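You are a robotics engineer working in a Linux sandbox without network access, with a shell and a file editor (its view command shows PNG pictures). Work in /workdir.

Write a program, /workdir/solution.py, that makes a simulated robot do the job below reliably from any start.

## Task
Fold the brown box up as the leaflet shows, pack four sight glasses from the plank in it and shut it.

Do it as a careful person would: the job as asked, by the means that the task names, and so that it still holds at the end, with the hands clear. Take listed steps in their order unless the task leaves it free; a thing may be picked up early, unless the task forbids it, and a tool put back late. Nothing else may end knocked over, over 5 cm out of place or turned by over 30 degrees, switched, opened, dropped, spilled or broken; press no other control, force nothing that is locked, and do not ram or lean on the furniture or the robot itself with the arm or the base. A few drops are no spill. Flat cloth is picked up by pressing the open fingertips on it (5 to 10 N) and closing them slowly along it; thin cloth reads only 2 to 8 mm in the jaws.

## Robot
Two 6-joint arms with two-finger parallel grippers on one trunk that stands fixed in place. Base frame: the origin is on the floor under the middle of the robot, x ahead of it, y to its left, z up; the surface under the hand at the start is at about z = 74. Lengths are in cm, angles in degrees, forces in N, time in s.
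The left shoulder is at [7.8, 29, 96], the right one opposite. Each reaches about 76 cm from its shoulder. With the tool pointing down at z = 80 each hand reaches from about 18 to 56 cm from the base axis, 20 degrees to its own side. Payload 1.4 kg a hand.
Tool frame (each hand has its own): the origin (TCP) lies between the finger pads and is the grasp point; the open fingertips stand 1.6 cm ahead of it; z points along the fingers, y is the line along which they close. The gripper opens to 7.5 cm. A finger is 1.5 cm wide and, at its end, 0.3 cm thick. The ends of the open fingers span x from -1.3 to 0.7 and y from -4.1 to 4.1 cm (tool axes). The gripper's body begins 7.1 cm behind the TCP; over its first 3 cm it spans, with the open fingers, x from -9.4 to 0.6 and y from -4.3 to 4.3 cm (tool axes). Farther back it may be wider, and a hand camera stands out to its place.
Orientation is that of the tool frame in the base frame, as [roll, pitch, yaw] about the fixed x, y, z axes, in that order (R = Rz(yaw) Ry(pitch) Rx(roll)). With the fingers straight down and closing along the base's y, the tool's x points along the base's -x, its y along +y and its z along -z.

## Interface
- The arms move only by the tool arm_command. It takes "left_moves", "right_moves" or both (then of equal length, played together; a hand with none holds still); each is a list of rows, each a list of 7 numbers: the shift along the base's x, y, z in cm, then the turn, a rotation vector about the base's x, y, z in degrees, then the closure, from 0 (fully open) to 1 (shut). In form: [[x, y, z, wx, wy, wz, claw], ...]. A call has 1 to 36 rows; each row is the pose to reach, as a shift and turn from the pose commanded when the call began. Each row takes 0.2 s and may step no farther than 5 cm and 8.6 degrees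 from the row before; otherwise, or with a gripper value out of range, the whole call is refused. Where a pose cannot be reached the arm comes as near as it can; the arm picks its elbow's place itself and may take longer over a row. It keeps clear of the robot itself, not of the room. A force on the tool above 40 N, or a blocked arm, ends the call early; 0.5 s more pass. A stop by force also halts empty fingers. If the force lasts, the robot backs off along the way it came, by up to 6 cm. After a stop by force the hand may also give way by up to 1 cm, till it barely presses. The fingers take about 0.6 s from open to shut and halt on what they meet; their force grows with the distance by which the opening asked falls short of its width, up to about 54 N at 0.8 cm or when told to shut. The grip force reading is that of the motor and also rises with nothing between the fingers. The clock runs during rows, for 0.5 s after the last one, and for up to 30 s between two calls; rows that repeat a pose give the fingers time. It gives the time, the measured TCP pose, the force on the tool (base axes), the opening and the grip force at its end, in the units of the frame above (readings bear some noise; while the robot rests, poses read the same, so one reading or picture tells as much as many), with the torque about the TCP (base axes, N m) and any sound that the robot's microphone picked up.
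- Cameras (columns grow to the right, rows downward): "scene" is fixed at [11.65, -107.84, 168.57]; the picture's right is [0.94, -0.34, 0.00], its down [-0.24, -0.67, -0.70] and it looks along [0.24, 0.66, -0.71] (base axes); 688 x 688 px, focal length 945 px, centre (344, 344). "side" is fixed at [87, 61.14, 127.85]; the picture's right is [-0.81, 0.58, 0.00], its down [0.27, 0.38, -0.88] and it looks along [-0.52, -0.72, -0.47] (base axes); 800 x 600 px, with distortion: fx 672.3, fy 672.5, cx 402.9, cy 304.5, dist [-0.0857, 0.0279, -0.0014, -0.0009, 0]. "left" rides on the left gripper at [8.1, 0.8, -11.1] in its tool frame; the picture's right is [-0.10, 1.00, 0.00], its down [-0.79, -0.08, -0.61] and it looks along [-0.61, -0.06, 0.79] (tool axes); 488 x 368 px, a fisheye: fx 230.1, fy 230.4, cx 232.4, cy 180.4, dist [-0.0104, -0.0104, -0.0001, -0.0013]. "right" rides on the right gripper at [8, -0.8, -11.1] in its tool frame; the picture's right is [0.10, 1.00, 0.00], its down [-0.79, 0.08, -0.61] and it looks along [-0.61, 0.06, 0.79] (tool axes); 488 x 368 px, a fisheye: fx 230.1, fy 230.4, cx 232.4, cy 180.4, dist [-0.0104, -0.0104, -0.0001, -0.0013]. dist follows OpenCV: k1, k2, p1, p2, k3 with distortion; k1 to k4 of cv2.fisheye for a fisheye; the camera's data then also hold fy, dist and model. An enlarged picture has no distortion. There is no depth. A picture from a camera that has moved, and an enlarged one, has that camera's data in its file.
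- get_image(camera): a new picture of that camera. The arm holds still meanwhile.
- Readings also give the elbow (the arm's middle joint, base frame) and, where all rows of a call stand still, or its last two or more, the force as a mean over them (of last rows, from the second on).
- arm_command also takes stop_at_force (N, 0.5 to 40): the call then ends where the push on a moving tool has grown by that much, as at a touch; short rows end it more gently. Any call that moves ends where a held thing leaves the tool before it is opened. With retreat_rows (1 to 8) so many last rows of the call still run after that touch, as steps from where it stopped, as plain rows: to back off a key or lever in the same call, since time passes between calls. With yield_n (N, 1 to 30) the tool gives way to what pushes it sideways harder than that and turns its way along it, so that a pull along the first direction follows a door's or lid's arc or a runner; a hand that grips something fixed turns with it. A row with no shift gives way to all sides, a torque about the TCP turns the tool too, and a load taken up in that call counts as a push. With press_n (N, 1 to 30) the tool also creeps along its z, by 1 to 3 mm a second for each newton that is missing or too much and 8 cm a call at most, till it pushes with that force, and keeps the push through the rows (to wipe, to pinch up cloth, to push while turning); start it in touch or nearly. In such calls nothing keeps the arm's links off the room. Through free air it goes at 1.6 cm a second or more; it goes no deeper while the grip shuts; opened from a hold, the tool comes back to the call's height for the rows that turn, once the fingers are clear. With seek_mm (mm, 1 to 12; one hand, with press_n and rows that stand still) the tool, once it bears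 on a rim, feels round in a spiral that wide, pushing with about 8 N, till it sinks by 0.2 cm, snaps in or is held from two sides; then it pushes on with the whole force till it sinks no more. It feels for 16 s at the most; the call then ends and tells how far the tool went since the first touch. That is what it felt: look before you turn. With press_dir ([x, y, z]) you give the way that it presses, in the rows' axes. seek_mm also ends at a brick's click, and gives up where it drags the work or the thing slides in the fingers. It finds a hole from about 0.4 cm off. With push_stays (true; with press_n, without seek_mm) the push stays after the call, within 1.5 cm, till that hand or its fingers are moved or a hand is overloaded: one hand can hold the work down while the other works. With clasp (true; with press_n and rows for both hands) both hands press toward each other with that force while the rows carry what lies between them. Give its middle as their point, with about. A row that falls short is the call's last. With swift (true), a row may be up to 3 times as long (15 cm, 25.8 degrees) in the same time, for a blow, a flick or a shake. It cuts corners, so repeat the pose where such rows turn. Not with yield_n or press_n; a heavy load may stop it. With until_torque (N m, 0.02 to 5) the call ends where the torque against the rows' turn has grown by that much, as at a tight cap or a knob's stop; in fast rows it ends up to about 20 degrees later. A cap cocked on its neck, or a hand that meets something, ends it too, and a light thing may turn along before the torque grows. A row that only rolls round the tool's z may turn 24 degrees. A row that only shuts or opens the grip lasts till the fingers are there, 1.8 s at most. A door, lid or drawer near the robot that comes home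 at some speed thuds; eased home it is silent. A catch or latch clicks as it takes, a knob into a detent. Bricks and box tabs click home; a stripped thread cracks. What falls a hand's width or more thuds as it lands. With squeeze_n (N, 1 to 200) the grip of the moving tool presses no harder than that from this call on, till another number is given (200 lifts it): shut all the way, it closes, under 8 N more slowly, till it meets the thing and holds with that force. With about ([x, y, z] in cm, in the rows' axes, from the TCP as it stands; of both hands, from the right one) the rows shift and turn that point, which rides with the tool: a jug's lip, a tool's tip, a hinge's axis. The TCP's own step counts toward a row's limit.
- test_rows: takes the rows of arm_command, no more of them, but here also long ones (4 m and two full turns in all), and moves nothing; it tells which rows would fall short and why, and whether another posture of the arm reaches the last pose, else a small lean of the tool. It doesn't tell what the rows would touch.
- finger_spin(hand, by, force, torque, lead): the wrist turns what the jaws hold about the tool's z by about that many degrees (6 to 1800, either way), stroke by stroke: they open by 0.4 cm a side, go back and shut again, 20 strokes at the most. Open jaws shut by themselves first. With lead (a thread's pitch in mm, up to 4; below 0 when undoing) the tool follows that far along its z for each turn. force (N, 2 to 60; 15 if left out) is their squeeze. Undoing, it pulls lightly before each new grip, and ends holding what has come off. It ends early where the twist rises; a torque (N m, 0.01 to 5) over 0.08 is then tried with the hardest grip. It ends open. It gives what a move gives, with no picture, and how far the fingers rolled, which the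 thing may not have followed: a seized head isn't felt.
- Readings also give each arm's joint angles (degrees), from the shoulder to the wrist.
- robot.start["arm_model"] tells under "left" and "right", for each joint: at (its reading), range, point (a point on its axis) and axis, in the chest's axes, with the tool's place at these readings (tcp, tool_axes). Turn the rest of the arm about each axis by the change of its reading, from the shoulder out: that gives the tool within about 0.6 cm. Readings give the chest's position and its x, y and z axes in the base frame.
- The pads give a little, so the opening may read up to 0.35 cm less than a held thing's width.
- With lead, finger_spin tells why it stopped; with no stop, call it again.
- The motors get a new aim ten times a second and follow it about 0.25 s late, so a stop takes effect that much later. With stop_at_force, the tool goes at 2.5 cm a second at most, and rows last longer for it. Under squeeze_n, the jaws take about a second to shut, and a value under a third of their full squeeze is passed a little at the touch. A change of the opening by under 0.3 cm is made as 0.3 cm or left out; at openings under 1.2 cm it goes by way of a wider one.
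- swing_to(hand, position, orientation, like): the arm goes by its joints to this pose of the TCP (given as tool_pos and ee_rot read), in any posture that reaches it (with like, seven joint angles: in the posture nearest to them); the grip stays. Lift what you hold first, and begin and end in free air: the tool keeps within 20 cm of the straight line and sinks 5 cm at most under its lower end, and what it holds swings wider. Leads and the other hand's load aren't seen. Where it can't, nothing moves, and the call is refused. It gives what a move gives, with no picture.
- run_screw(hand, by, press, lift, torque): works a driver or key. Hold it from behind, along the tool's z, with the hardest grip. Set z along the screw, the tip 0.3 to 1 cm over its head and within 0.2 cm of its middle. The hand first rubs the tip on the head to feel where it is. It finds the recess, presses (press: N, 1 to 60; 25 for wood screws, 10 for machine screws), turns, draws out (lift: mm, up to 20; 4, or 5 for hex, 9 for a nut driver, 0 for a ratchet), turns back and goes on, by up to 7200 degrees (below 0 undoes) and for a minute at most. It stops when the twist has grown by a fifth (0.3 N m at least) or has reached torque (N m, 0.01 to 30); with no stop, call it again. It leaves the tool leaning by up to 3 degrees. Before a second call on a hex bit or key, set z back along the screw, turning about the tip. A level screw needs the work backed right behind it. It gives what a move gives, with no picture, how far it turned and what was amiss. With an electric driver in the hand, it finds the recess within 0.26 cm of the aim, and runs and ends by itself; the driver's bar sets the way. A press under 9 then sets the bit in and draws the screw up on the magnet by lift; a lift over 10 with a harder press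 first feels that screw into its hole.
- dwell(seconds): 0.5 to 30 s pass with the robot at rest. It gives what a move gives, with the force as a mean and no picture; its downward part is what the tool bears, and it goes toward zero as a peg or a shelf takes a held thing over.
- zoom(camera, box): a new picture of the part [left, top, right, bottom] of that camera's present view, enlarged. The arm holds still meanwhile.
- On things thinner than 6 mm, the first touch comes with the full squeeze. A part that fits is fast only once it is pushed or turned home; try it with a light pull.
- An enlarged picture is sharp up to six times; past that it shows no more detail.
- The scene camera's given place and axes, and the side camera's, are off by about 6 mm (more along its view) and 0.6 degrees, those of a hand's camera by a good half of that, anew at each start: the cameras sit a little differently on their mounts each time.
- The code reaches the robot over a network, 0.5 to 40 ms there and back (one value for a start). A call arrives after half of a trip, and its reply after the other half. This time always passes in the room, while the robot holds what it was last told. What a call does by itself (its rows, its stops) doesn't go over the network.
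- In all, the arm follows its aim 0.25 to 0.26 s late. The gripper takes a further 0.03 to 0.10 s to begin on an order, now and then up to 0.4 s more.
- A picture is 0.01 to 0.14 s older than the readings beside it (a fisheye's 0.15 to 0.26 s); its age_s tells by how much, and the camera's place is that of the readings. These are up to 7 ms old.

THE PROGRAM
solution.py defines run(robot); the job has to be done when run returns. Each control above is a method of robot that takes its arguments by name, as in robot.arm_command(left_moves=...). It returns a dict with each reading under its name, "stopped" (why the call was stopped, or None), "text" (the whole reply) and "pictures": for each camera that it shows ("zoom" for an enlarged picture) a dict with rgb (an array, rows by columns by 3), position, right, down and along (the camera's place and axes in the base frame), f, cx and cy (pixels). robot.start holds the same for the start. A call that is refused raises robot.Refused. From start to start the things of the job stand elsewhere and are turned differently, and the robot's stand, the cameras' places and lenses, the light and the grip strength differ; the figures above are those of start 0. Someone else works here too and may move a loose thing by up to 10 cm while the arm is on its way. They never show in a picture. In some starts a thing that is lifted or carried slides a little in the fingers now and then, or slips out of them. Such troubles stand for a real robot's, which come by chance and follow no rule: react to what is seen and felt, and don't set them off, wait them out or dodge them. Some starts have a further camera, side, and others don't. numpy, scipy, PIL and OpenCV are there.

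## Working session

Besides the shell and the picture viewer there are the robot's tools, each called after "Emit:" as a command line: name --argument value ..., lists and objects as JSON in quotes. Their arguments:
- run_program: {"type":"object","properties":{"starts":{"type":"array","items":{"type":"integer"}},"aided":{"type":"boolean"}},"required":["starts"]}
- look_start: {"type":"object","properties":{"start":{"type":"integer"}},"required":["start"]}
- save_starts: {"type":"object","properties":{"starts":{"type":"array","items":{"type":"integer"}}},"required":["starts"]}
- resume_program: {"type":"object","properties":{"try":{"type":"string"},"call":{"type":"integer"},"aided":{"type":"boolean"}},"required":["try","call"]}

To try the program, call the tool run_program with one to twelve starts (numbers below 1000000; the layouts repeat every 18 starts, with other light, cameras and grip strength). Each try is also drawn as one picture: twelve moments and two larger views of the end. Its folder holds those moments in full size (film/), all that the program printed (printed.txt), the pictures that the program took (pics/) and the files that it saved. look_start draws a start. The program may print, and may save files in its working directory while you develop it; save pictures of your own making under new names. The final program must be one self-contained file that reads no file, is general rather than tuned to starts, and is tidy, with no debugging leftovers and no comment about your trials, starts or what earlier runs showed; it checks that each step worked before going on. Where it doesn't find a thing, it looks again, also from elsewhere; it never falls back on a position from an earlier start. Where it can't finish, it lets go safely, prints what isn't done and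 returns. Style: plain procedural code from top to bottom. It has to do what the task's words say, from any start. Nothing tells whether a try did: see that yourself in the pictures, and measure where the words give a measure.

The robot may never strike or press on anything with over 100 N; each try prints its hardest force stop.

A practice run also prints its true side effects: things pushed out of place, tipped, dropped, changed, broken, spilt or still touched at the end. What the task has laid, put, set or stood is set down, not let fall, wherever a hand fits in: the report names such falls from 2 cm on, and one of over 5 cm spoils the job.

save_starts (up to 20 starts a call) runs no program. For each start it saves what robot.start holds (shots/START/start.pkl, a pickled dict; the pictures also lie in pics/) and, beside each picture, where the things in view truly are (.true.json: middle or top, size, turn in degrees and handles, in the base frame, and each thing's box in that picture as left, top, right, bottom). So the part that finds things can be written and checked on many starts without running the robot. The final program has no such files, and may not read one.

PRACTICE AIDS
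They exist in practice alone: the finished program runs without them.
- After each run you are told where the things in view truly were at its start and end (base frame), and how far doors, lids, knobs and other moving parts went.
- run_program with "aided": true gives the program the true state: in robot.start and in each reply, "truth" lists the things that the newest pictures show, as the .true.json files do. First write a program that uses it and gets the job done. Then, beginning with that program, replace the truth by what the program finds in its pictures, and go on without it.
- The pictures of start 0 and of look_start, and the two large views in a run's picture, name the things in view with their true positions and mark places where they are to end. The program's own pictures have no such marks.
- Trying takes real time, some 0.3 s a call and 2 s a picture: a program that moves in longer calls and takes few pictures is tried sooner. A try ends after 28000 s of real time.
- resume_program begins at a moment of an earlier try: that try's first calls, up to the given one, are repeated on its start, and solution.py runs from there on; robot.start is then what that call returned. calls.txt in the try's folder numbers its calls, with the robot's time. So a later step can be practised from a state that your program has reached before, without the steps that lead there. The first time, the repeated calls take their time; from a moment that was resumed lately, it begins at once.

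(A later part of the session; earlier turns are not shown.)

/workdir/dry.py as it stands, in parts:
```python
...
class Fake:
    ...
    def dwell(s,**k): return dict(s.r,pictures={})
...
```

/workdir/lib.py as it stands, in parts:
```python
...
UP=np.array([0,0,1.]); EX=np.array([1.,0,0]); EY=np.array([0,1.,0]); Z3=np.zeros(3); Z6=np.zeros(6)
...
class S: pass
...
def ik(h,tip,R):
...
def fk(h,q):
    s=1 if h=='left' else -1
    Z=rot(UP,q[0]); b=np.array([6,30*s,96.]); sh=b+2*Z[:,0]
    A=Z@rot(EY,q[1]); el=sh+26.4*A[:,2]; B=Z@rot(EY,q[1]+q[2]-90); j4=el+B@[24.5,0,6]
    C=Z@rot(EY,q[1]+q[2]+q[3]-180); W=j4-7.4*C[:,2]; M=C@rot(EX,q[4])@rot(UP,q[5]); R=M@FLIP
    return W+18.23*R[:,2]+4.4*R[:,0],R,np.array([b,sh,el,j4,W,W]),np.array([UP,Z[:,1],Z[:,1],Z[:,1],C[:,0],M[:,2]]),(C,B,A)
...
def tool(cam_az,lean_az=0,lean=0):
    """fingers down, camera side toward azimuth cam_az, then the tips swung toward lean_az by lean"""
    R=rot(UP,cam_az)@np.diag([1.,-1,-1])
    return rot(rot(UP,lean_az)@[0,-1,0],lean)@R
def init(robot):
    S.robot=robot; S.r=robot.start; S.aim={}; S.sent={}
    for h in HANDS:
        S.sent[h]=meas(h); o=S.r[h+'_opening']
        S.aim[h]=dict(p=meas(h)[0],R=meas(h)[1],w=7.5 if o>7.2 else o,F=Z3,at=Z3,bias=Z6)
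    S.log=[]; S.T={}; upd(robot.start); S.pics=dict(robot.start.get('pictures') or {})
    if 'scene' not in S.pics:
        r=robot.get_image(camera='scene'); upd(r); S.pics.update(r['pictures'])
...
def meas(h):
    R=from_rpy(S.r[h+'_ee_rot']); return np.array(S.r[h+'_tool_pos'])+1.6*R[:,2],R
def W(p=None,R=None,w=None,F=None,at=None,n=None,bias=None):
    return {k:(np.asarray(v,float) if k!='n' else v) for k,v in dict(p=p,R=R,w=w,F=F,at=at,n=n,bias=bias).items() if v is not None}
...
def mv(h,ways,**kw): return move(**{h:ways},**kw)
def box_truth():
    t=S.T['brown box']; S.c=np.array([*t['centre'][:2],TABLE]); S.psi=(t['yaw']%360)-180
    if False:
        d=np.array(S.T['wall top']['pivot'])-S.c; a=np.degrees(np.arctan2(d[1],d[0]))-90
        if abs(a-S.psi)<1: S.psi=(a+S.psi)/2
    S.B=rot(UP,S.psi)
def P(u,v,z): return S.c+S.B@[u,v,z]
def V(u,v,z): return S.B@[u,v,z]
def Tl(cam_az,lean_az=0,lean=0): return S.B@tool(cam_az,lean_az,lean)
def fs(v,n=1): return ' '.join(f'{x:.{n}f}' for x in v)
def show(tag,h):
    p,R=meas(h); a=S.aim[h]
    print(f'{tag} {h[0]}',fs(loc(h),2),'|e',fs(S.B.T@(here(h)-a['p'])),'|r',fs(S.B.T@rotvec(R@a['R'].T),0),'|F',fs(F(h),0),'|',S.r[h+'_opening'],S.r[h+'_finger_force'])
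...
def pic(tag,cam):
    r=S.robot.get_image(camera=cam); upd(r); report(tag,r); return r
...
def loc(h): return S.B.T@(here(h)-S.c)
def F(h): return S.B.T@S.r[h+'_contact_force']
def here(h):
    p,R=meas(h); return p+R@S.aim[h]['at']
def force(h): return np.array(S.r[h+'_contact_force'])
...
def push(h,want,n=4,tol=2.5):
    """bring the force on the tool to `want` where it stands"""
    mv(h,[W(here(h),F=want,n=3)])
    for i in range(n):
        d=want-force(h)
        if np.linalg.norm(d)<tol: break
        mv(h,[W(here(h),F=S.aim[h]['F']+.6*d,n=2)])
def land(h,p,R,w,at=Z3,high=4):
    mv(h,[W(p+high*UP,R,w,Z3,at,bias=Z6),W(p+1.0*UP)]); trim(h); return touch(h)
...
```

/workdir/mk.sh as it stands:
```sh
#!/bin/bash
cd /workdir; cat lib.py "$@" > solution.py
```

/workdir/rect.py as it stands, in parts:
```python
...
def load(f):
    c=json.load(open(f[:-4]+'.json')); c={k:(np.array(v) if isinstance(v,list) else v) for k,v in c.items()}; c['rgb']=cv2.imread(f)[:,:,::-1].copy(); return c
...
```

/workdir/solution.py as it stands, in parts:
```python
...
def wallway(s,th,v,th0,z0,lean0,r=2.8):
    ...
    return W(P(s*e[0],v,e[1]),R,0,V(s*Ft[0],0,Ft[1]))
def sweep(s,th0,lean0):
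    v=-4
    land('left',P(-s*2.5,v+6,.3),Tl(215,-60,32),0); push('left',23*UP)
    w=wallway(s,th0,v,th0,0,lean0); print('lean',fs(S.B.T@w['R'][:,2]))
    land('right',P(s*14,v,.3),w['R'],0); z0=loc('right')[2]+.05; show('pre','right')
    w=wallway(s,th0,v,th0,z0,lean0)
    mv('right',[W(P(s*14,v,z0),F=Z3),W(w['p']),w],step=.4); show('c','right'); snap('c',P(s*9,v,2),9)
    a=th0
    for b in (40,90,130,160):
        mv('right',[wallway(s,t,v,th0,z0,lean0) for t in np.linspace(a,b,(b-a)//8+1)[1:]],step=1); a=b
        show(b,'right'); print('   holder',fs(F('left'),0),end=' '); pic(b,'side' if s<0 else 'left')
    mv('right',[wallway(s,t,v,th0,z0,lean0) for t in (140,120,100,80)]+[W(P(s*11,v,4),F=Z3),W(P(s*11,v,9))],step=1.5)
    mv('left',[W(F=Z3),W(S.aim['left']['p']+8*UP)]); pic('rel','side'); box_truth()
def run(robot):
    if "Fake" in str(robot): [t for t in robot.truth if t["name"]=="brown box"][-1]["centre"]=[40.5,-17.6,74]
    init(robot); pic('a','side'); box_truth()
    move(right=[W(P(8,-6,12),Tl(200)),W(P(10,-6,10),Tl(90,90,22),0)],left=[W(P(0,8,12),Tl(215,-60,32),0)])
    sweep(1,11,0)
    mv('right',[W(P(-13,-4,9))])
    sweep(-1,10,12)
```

Emit:
resume_program --try "038_start15" --call 98 --aided true

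```text
start 15: the program ran to its end; ended at 165 s after 73 calls; force stops 0; side effects: none; picture: runs/039_start15/film.png
truly, at the start (base frame, cm): brown box middle [43.7, -16.9, 74.1], turned -174.0 degrees; sight glass middle [48.5, 8.7, 75.8], turned 80.0 degrees; brown box inside top [43.7, -17.1, 74.3], turned -174.0 degrees; sight glass middle [32.5, 8.7, 75.8], turned 0.0 degrees; sight glass middle [56.5, 8.7, 75.8], turned 120.0 degrees; sight glass middle [40.5, 8.7, 75.8], turned 40.0 degrees; plank middle [44.5, 8.7, 74.4], turned -90.0 degrees; brown box right side middle [33.4, -18.0, 74.1], turned to 0.0 degrees (shut 90.0, open 0.0); brown box right front ear middle [32.3, -7.0, 74.1], turned to -0.0 degrees (shut 90.0, open 0.0); brown box inner wall middle [42.1, -1.3, 74.1], turned to 0.0 degrees (shut 90.0, open 0.0); brown box wall top middle [42.3, -3.7, 74.1], turned to -0.0 degrees (shut 90.0, open 0.0); brown box front wall middle [42.6, -6.2, 74.1], turned to -0.0 degrees (shut 90.0, open 0.0); brown box right back ear middle [34.5, -28.7, 74.1], turned to 0.0 degrees (shut 90.0, open 0.0); brown box back wall middle [44.8, -27.7, 74.1], turned to -0.0 degrees (shut 90.0, open 0.0); brown box left front ear middle [52.8, -4.9, 74.1], turned to -0.0 degrees (shut 90.0, open 0.0); duster middle [64.8, 21.9, 76.0], its own corners [[53.0, 22.4, 74.1], [65.1, 27.8, 74.1], [76.0, 13.9, 76.5], [72.8, 23.3, 75.8]], 21% lying open
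truly, at the end (base frame, cm): brown box middle [40.8, -17.9, 74.1], turned -171.0 degrees; sight glass middle [48.5, 8.7, 75.8], turned 80.0 degrees; brown box inside top [40.8, -18.0, 74.3], turned -171.0 degrees; sight glass middle [32.5, 8.7, 75.8], turned 0.0 degrees; sight glass middle [56.5, 8.7, 75.8], turned 120.0 degrees; sight glass middle [40.5, 8.7, 75.8], turned 40.0 degrees; brown box left side middle [49.3, -16.6, 76.3], turned to 76.8 degrees (shut 90.0, open 0.0); brown box right side middle [30.6, -19.4, 74.7], turned to 13.5 degrees (shut 90.0, open 0.0); brown box right back ear middle [32.3, -30.0, 75.0], turned to 9.4 degrees (shut 90.0, open 0.0); brown box front wall middle [39.2, -7.2, 74.2], turned to 0.4 degrees (shut 90.0, open 0.0); brown box left front ear middle [48.1, -5.7, 76.1], turned to -9.4 degrees (shut 90.0, open 0.0); brown box wall top middle [38.8, -4.7, 74.2], turned to -0.0 degrees (shut 90.0, open 0.0); brown box inner wall middle [38.4, -2.3, 74.2], turned to 0.0 degrees (shut 90.0, open 0.0); brown box back wall middle [42.4, -28.6, 74.2], turned to 0.0 degrees (shut 90.0, open 0.0); brown box right front ear middle [29.0, -8.5, 74.6], turned to -0.1 degrees (shut 90.0, open 0.0); brown box left back ear middle [51.3, -27.1, 76.1], turned to -9.4 degrees (shut 90.0, open 0.0)
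truly, parts that move: brown box right side turns from 90 (shut) to 0 (open) degrees: 0 at the start, 0 to 32.1 on the way, 13.5 at the end; brown box right front ear turns from 90 (shut) to 0 (open) degrees: -0 at the start, -0.2 to -0 on the way, -0.1 at the end; brown box inner wall turns from 90 (shut) to 0 (open) degrees: 0 at the start, 0 to 0 on the way, 0 at the end; brown box wall top turns from 90 (shut) to 0 (open) degrees: -0 at the start, -0 to -0 on the way, -0 at the end; brown box front wall turns from 90 (shut) to 0 (open) degrees: -0 at the start, -0.1 to 0.4 on the way, 0.4 at the end; brown box right back ear turns from 90 (shut) to 0 (open) degrees: 0 at the start, 0 to 27.6 on the way, 9.4 at the end; brown box back wall turns from 90 (shut) to 0 (open) degrees: -0 at the start, -0 to 6.8 on the way, 0 at the end; brown box left front ear turns from 90 (shut) to 0 (open) degrees: -0 at the start, -20.8 to -0 on the way, -9.4 at the end
== a box 40.5 -17.6 7; FS 11; NS 10; FbE 6; NbE 9
UNREACH right 15 25 -1.1
lean 0.0 0.4 -0.9
pre r 13.62 -3.83 0.39 |e -0.4 0.2 0.5 |r 1 1 -0 |F -0 -1 7 | 0.0 40.3
c r 12.51 -3.75 0.57 |e -0.3 0.3 0.1 |r 1 1 0 |F 4 -0 2 | 0.0 40.5
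== c box 40.6 -17.8 7; FS 13; FbE 6; NS 10; NbE 9
40 r 12.02 -3.91 1.88 |e 0.1 0.1 -0.4 |r 1 -0 -0 |F 12 -1 -1 | 0.0 40.8
   holder -0 1 23 == 40 box 40.6 -17.8 7; FS 31; FbE 6; NS 10; NbE 9
90 r 8.75 -3.76 3.97 |e 0.0 0.2 0.3 |r 1 1 -0 |F 7 -3 6 | 0.0 39.9
   holder 0 -1 22 == 90 box 40.6 -17.9 7; FS 86; FbE 6; NS 10; NbE 9
130 r 5.53 -3.64 2.77 |e -1.3 0.4 -0.0 |r 1 4 0 |F 8 -2 8 | 0.0 40.5
   holder -0 1 23 == 130 box 40.5 -17.8 7; FS 138; FbE -5; NS 10; FfE -6; NbE 9
160 r 5.12 -3.64 2.23 |e -0.7 0.4 0.6 |r 2 3 0 |F 4 -4 19 | 0.0 40.5
   holder 0 0 20 == 160 box 40.5 -17.8 7; FS 145; FbE -21; NS 10; FfE -21; NbE 9
== rel box 40.5 -17.8 7; FS 77; FbE -9; NS 10; FfE -9; NbE 9
lean 0.2 0.4 -0.9
pre r -14.34 -3.78 0.36 |e -0.3 0.2 0.3 |r 1 1 0 |F -2 -2 7 | 0.0 41.3
c r -12.42 -3.94 0.64 |e 0.2 0.1 0.2 |r 0 -1 1 |F -6 -1 2 | 0.0 40.3
== c box 40.5 -17.8 7; NS 10; NbE 9; FS 77; FfE -9; FbE -9
40 r -11.58 -4.27 2.26 |e 0.2 -0.3 -0.0 |r -1 -1 1 |F -6 -1 -4 | 0.0 40.2
   holder 2 -3 18 == 40 box 40.7 -17.9 8; NS 29; NbE 9; FS 77; FfE -9; FbE -9
90 r -6.16 -4.23 4.41 |e 2.5 -0.2 0.8 |r -0 -6 -0 |F -1 1 0 | 0.0 41.4
   holder 0 -2 19 == 90 box 40.8 -17.9 9; FS 77; NS 14; NbE 9; FfE -9; FbE -9
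130 r -2.88 -5.09 2.84 |e 3.9 -1.1 0.1 |r -3 -9 -1 |F -3 -0 1 | 0.0 40.8
   holder 1 -2 21 == 130 box 40.8 -17.9 9; FS 77; NbE 9; NS 14; FfE -9; FbE -9
160 r -3.82 -5.42 0.96 |e 2.0 -1.4 -0.7 |r -5 -5 -0 |F -3 1 1 | 0.0 41.2
   holder 1 -2 19 == 160 box 40.8 -17.9 9; FS 77; NbE 9; NS 14; FfE -9; FbE -9
== rel box 40.8 -17.9 9; FS 77; NS 14; NbE 9; FfE -9; FbE -9
```

```bash
cd /workdir && cp e1.py e_sweep.py
cat > e1.py <<'EOF'
def run(robot):
    init(robot); box_truth(); out=[]
    for h,items in (('right',[((0,0),Tl(180)),((6,-5),Tl(90)),((-6,-5),Tl(90,90,25)),((2,-14),Tl(200,0,28))]),('left',[((0,3),Tl(215,-60,32)),((-4,12),Tl(130)),((-4,5),Tl(170,-90,20))])):
        o='left' if h=='right' else 'right'
        mv(o,[W([25,25 if o=='left' else -30,95],tool(180))])
        for uv,R in items:
            mv(h,[W(P(*uv,10),R,0)]); land(h,P(*uv,.3),R,0); push(h,12*UP); g=[]
            for f in [(0,0,12),(0,0,24),(5,0,24),(10,0,24),(5,0,24),(0,0,24),(-5,0,24),(-10,0,24),(-5,0,24),(0,0,24),(0,5,24),(0,10,24),(0,5,24),(0,0,24),(0,-5,24),(0,-10,24),(0,0,24),(0,0,16),(0,0,8),(0,0,4)]:
                if np.linalg.norm(force(h)-f)>1: mv(h,[W(here(h),F=S.aim[h]['F']+.8*(np.array(f)-force(h)),n=2)])
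                g.append((S.sent[h],meas(h),force(h),np.array(S.r[h+'_moment'])))
            out.append((h,g)); mv(h,[W(F=Z3),W(S.aim[h]['p']+8*UP)])
    pickle.dump(out,open('flex.pkl','wb'))
EOF
./mk.sh e1.py; python3 dry.py 15
```

```text
15 [('UNREACH right 1 2 -0.1', 'UNREACH right '), ('UNREACH right 1 2 -1.7', 'UNREACH right '), ('UNREACH right 0 2 -0.8', 'UNREACH right '), ('UNREACH right 2 3 -1.7', 'UNREACH right '), ('UNREACH right 1 2 -2.5', 'UNREACH right '), ('UNREACH right 0 2 -2.5', 'UNREACH right ')]
```

```bash
cd /workdir && sed -i "s/^    pickle.dump(out/            pickle.dump(out/; s/((6,-5),Tl(90))/((4,-5),Tl(260))/" e1.py && ./mk.sh e1.py && tail -4 e1.py
```

```text
                if np.linalg.norm(force(h)-f)>1: mv(h,[W(here(h),F=S.aim[h]['F']+.8*(np.array(f)-force(h)),n=2)])
                g.append((S.sent[h],meas(h),force(h),np.array(S.r[h+'_moment'])))
            out.append((h,g)); mv(h,[W(F=Z3),W(S.aim[h]['p']+8*UP)])
            pickle.dump(out,open('flex.pkl','wb'))
```

Emit:
run_program --starts '[3]' --aided true

```text
start 3: the program crashed; ended at 120 s after 121 calls; force stops 0; side effects: sg box lid is still touched; picture: runs/040_start3/film.png
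truly, at the start (base frame, cm): brown box middle [39.5, -18.9, 74.1], turned 171.0 degrees; sight glass middle [50.7, 9.3, 75.8], turned 118.0 degrees; brown box inside top [39.5, -19.0, 74.3], turned 171.0 degrees; sight glass middle [34.7, 9.8, 75.8], turned 38.0 degrees; sight glass middle [26.7, 10.0, 75.8], turned -2.0 degrees; sight glass middle [42.7, 9.6, 75.8], turned 78.0 degrees; plank middle [38.7, 9.7, 74.4], turned -92.0 degrees; brown box right front ear middle [31.2, -6.3, 74.1], turned to -0.0 degrees (shut 90.0, open 0.0); brown box right side middle [29.4, -17.2, 74.1], turned to 0.0 degrees (shut 90.0, open 0.0); brown box front wall middle [41.3, -8.2, 74.1], turned to -0.0 degrees (shut 90.0, open 0.0); brown box wall top middle [41.7, -5.7, 74.1], turned to -0.0 degrees (shut 90.0, open 0.0); brown box inner wall middle [42.1, -3.3, 74.1], turned to 0.0 degrees (shut 90.0, open 0.0); duster middle [59.8, 21.9, 76.0], its own corners [[48.0, 22.4, 74.1], [60.1, 27.8, 74.1], [71.0, 13.9, 76.5], [67.8, 23.3, 75.8]], 21% lying open; brown box right back ear middle [27.6, -27.8, 74.1], turned to 0.0 degrees (shut 90.0, open 0.0); brown box back wall middle [37.8, -29.5, 74.1], turned to -0.0 degrees (shut 90.0, open 0.0); brown box left front ear middle [51.5, -9.7, 74.1], turned to -0.0 degrees (shut 90.0, open 0.0)
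truly, at the end (base frame, cm): brown box middle [39.5, -18.9, 74.2], turned 170.0 degrees; sight glass middle [50.7, 9.3, 75.8], turned 118.0 degrees; brown box inside top [39.4, -19.0, 74.3], turned 170.0 degrees; sight glass middle [34.7, 9.8, 75.8], turned 38.0 degrees; sight glass middle [26.7, 10.0, 75.8], turned -2.0 degrees; sight glass middle [42.7, 9.6, 75.8], turned 78.0 degrees; brown box back wall middle [37.7, -29.5, 74.1], turned to -0.1 degrees (shut 90.0, open 0.0); brown box lid middle [36.0, -39.7, 74.1], turned to 0.1 degrees (shut 90.0, open 0.0); brown box right back ear middle [27.5, -27.8, 74.2], turned to 0.6 degrees (shut 90.0, open 0.0); brown box right lid wing middle [26.7, -38.4, 74.2], turned to 0.2 degrees (shut 90.0, open 0.0); brown box left back ear middle [47.8, -31.2, 74.2], turned to 0.1 degrees (shut 90.0, open 0.0); brown box left lid wing middle [45.1, -41.5, 74.1], turned to 0.1 degrees (shut 90.0, open 0.0); brown box lid flap middle [34.3, -49.4, 74.1], turned to 0.0 degrees (shut 90.0, open 0.0); brown box right side middle [29.3, -17.2, 74.2], turned to 0.2 degrees (shut 90.0, open 0.0); brown box left side middle [49.6, -20.6, 74.2], turned to 0.1 degrees (shut 90.0, open 0.0); white plug middle [49.6, -51.5, 74.6], turned -90.0 degrees
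truly, parts that move: brown box right front ear turns from 90 (shut) to 0 (open) degrees: -0 at the start, -0 to -0 on the way, -0 at the end; brown box right side turns from 90 (shut) to 0 (open) degrees: 0 at the start, 0 to 0.2 on the way, 0.2 at the end; brown box front wall turns from 90 (shut) to 0 (open) degrees: -0 at the start, -0 to -0 on the way, -0 at the end; brown box wall top turns from 90 (shut) to 0 (open) degrees: -0 at the start, -0 to -0 on the way, -0 at the end; brown box inner wall turns from 90 (shut) to 0 (open) degrees: 0 at the start, 0 to 0 on the way, -0 at the end; brown box right back ear turns from 90 (shut) to 0 (open) degrees: 0 at the start, 0 to 0.6 on the way, 0.6 at the end; brown box back wall turns from 90 (shut) to 0 (open) degrees: -0 at the start, -0.1 to 0.3 on the way, -0.1 at the end; brown box left front ear turns from 90 (shut) to 0 (open) degrees: -0 at the start, -0 to -0 on the way, -0 at the end
UNREACH right 1 2 -1.8
   note {'right hand out of reach, approached as far as the arm can': "row 1 (row 1: the arm would meet the robot's body; short by 1.0 cm and 2.0 degre"}
Traceback (most recent call last):
  File "solution.py", line 213, in run
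    if np.linalg.norm(force(h)-f)>1: mv(h,[W(here(h),F=S.aim[h]['F']+.8*(np.array(f)-force(h)),n=2)])
                                     ~~^^^^^^^^^^^^^^^^^^^^^^^^^^^^^^^^^^^^^^^^^^^^^^^^^^^^^^^^^^^^^^
  File "solution.py", line 135, in mv
    def mv(h,ways,**kw): return move(**{h:ways},**kw)
                                ~~~~^^^^^^^^^^^^^^^^^
  File "solution.py", line 125, in move
    if any('reach' in k for k in extra): raise RuntimeError('reach')
                                         ^^^^^^^^^^^^^^^^^^^^^^^^^^^
RuntimeError: reach
```

```bash
cd /workdir && cat > fitflex.py <<'EOF'
exec(open('lib.py').read())
import glob
from scipy.optimize import least_squares
D=sum([pickle.load(open(f,'rb')) for f in glob.glob('runs/*/flex.pkl')],[])
print(len(D))
for h,g in D[:3]:
    p0=g[1][1][0]
    print(h,fs(p0))
    for c,m,f,M in g[:17:1]:
        if abs(f[0])>7 or abs(f[1])>7 or np.hypot(f[0],f[1])<2.5: print('   F',fs(f,0),'dp',fs(m[0]-p0,2),'dq',fs(ik(h,*m)-ik(h,*c)))
def res(x,show=False):
    r=[]
    for h,g in D:
        T=[]
        for c,m,f,M in g:
            q=ik(h,*m); _,_,pts,ax,_=fk(h,q); J=np.cross(ax,(m[0]-pts))
            tau=J@f/100
            dq=tau*x[:6]+np.radians(x[6:12])*np.tanh(tau/.15)*[1,0,0,1,1,1]
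            T.append(m[0]+dq@J)
        T=np.array(T); r.append((T-T.mean(0)).ravel())
        if show: print((T-T.mean(0)).std(0),T.mean(0)[2])
    return np.r_[np.concatenate(r),x[6:12]*.02,x[:6]*.5]
res(np.zeros(12),1)
s=least_squares(res,np.zeros(12),loss='soft_l1',f_scale=.1); print(1/s.x[:6],s.x[6:]); res(s.x,1)
EOF
python3 fitflex.py
```

```text
3
right 39.3 -19.0 74.2
   F 2 1 13 dp -0.06 0.05 0.05 dq 0.1 -0.7 -0.3 -0.5 1.1 -0.8
   F -2 -0 18 dp 0.00 0.00 0.00 dq 0.1 -0.8 -0.7 2.1 1.4 -0.8
   F 2 2 22 dp -0.49 -0.14 -0.12 dq 0.1 -1.4 -0.4 -1.9 1.0 -1.0
   F 8 1 23 dp -0.85 -0.12 -0.33 dq -0.1 -1.3 -1.3 -7.3 -0.4 -0.8
   F 9 -1 28 dp -0.96 -0.07 -0.51 dq -0.2 -1.2 -1.4 -5.3 -0.5 -0.4
   F 2 -2 27 dp -0.57 0.00 -0.44 dq -0.1 -1.3 -1.1 0.4 0.6 -0.2
   F -10 1 20 dp 0.26 0.02 -0.05 dq 0.2 -0.8 0.1 9.2 3.4 -0.7
   F 1 1 20 dp 0.01 0.01 0.00 dq 0.2 -1.2 -0.5 2.7 1.8 -0.7
   F -0 1 25 dp 0.02 -0.12 -0.07 dq 0.2 -1.2 -0.6 2.8 3.8 -1.1
   F -1 10 22 dp -0.02 -0.34 -0.12 dq 0.4 -1.1 -0.9 1.1 8.0 -2.5
   F 1 1 25 dp -0.22 -0.14 -0.15 dq 0.0 -1.2 -0.7 2.6 3.4 -1.0
right 42.1 -24.5 73.8
   F -1 0 18 dp 0.00 0.00 0.00 dq -0.0 -1.1 -0.5 -0.4 -2.9 0.4
   F 9 1 23 dp -0.68 -0.12 -0.15 dq -0.1 -1.7 -0.9 -7.4 -5.2 1.9
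   F 2 0 25 dp -0.36 0.03 -0.19 dq -0.1 -1.5 -0.6 -1.1 -4.8 0.8
   F -8 -1 21 dp 0.21 0.06 -0.01 dq 0.1 -1.3 0.2 7.6 -3.0 -1.2
   F 1 8 26 dp -0.37 -0.42 -0.14 dq 0.7 -1.4 -0.9 -1.7 -0.2 -0.3
   F -1 -2 28 dp -0.19 0.16 -0.13 dq -0.0 -1.3 -0.8 0.6 -5.9 0.6
   F 1 -9 21 dp -0.11 0.36 -0.04 dq -0.4 -1.1 -0.6 1.5 -10.1 1.6
right 32.2 -22.9 74.1
   F -2 -0 15 dp 0.17 0.07 0.05 dq 0.0 -0.4 -0.4 0.2 5.6 -0.2
   F 1 -1 20 dp 0.00 0.00 0.00 dq -0.2 -0.7 -0.4 -1.2 8.5 -0.5
   F 1 -1 23 dp -0.36 0.13 -0.10 dq 0.1 -0.8 -0.5 -3.3 10.3 -1.3
   F 8 3 20 dp -0.76 0.11 -0.33 dq -0.3 -0.6 -1.4 -8.8 11.4 -2.5
   F 1 -2 25 dp -0.64 0.18 -0.34 dq -0.2 -0.8 -0.9 -3.7 10.2 -1.1
   F -8 -1 19 dp 0.31 -0.04 0.01 dq -0.1 -0.6 0.1 5.1 10.1 0.9
   F -1 0 25 dp 0.06 -0.06 -0.07 dq 0.2 -1.0 -0.0 -0.6 13.0 -0.8
   F -1 8 30 dp 0.08 -0.26 -0.19 dq 0.4 -0.8 -0.4 0.3 17.4 -0.9
   F 1 0 22 dp 0.06 -0.11 -0.07 dq 0.2 -0.7 -0.5 -0.5 12.9 -0.9
   F -0 -8 25 dp -0.38 0.22 -0.10 dq -0.3 -1.0 -0.2 -2.3 8.8 -0.6
[0.3  0.18 0.15] 74.05858224492613
[0.25 0.19 0.09] 73.73112720375889
[0.32 0.14 0.13] 73.95245865873721
[ 449.77 1133.09  459.54  588.71  237.16  -38.38] [0.04 0.   0.   0.19 0.16 0.12]
[0.14 0.06 0.1 ] 74.39949845223985
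[0.07 0.04 0.05] 74.11009890953434
[0.15 0.06 0.07] 74.24812573256933
```

```bash
cd /workdir && tail -1 runs/039*/calls.txt && python3 - <<'EOF'
s=open('e_sweep.py').read()
s=s[:s.index('def sweep')]
s+='''def sweep(s,th0,lean0):
    v=-4; h='right'
    land('left',P(-s*2.5,v+6,.3),Tl(215,-60,32),0); push('left',23*UP)
    w=wallway(s,th0,v,th0,0,lean0)
    land('right',P(s*13.8,v,.3),w['R'],0); z0=loc('right')[2]; show('pre','right')
    w=wallway(s,th0,v,th0,z0,lean0)
    mv('right',[W(P(s*13.8,v,z0),F=V(2*s,0,2)),W(w['p']),{**w,'F':w['F']+2*UP}],step=.25)
    for i in range(4):
        d=11-s*F(h)[0]
        if d<1.5: break
        mv(h,[W(F=S.aim[h]['F']+V(s*d*.8,0,0),n=2)])
    show('c','right'); extra=S.aim[h]['F']-w['F']; extra[2]=0; dp=here(h)-w['p']; print('extra',extra,dp)
    def way(t):
        x=wallway(s,t,v,th0,z0,lean0); k=np.interp(t,[40,80],[1,0]); return {**x,'F':x['F']+k*extra}
    a=th0
    for b in (40,90):
        mv('right',[way(t) for t in np.linspace(a,b,(b-a)//8+1)[1:]],step=1); a=b
        show(b,'right'); pic(b,'side')
    for T in (0,1,2,5):
        for i in range(T): S.r=S.robot.dwell(seconds=30)
        show(T,h); pic('held','side')
        mv('right',[way(80),W(P(s*10.5,v,3.2),F=Z3),W(P(s*13,v,2.5))],step=1.5); pic('rel','side')
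        mv('right',[W(P(s*11.5,v,2.3)),way(70),way(80),way(90)],step=1)
    mv('right',[way(80),W(P(s*10.5,v,3.2),F=Z3),W(P(s*13,v,2.5))],step=1.5)
    for i in range(3): S.r=S.robot.dwell(seconds=30)
    pic('waited','side')
def run(robot):
    init(robot); pic('a','side'); box_truth()
    mv('right',[W(P(-13,-4,9),w=0)])
    sweep(-1,13,12)
'''
open('e1.py','w').write(s)
EOF
./mk.sh e1.py
```

```text
171 165.3 s get_image
```

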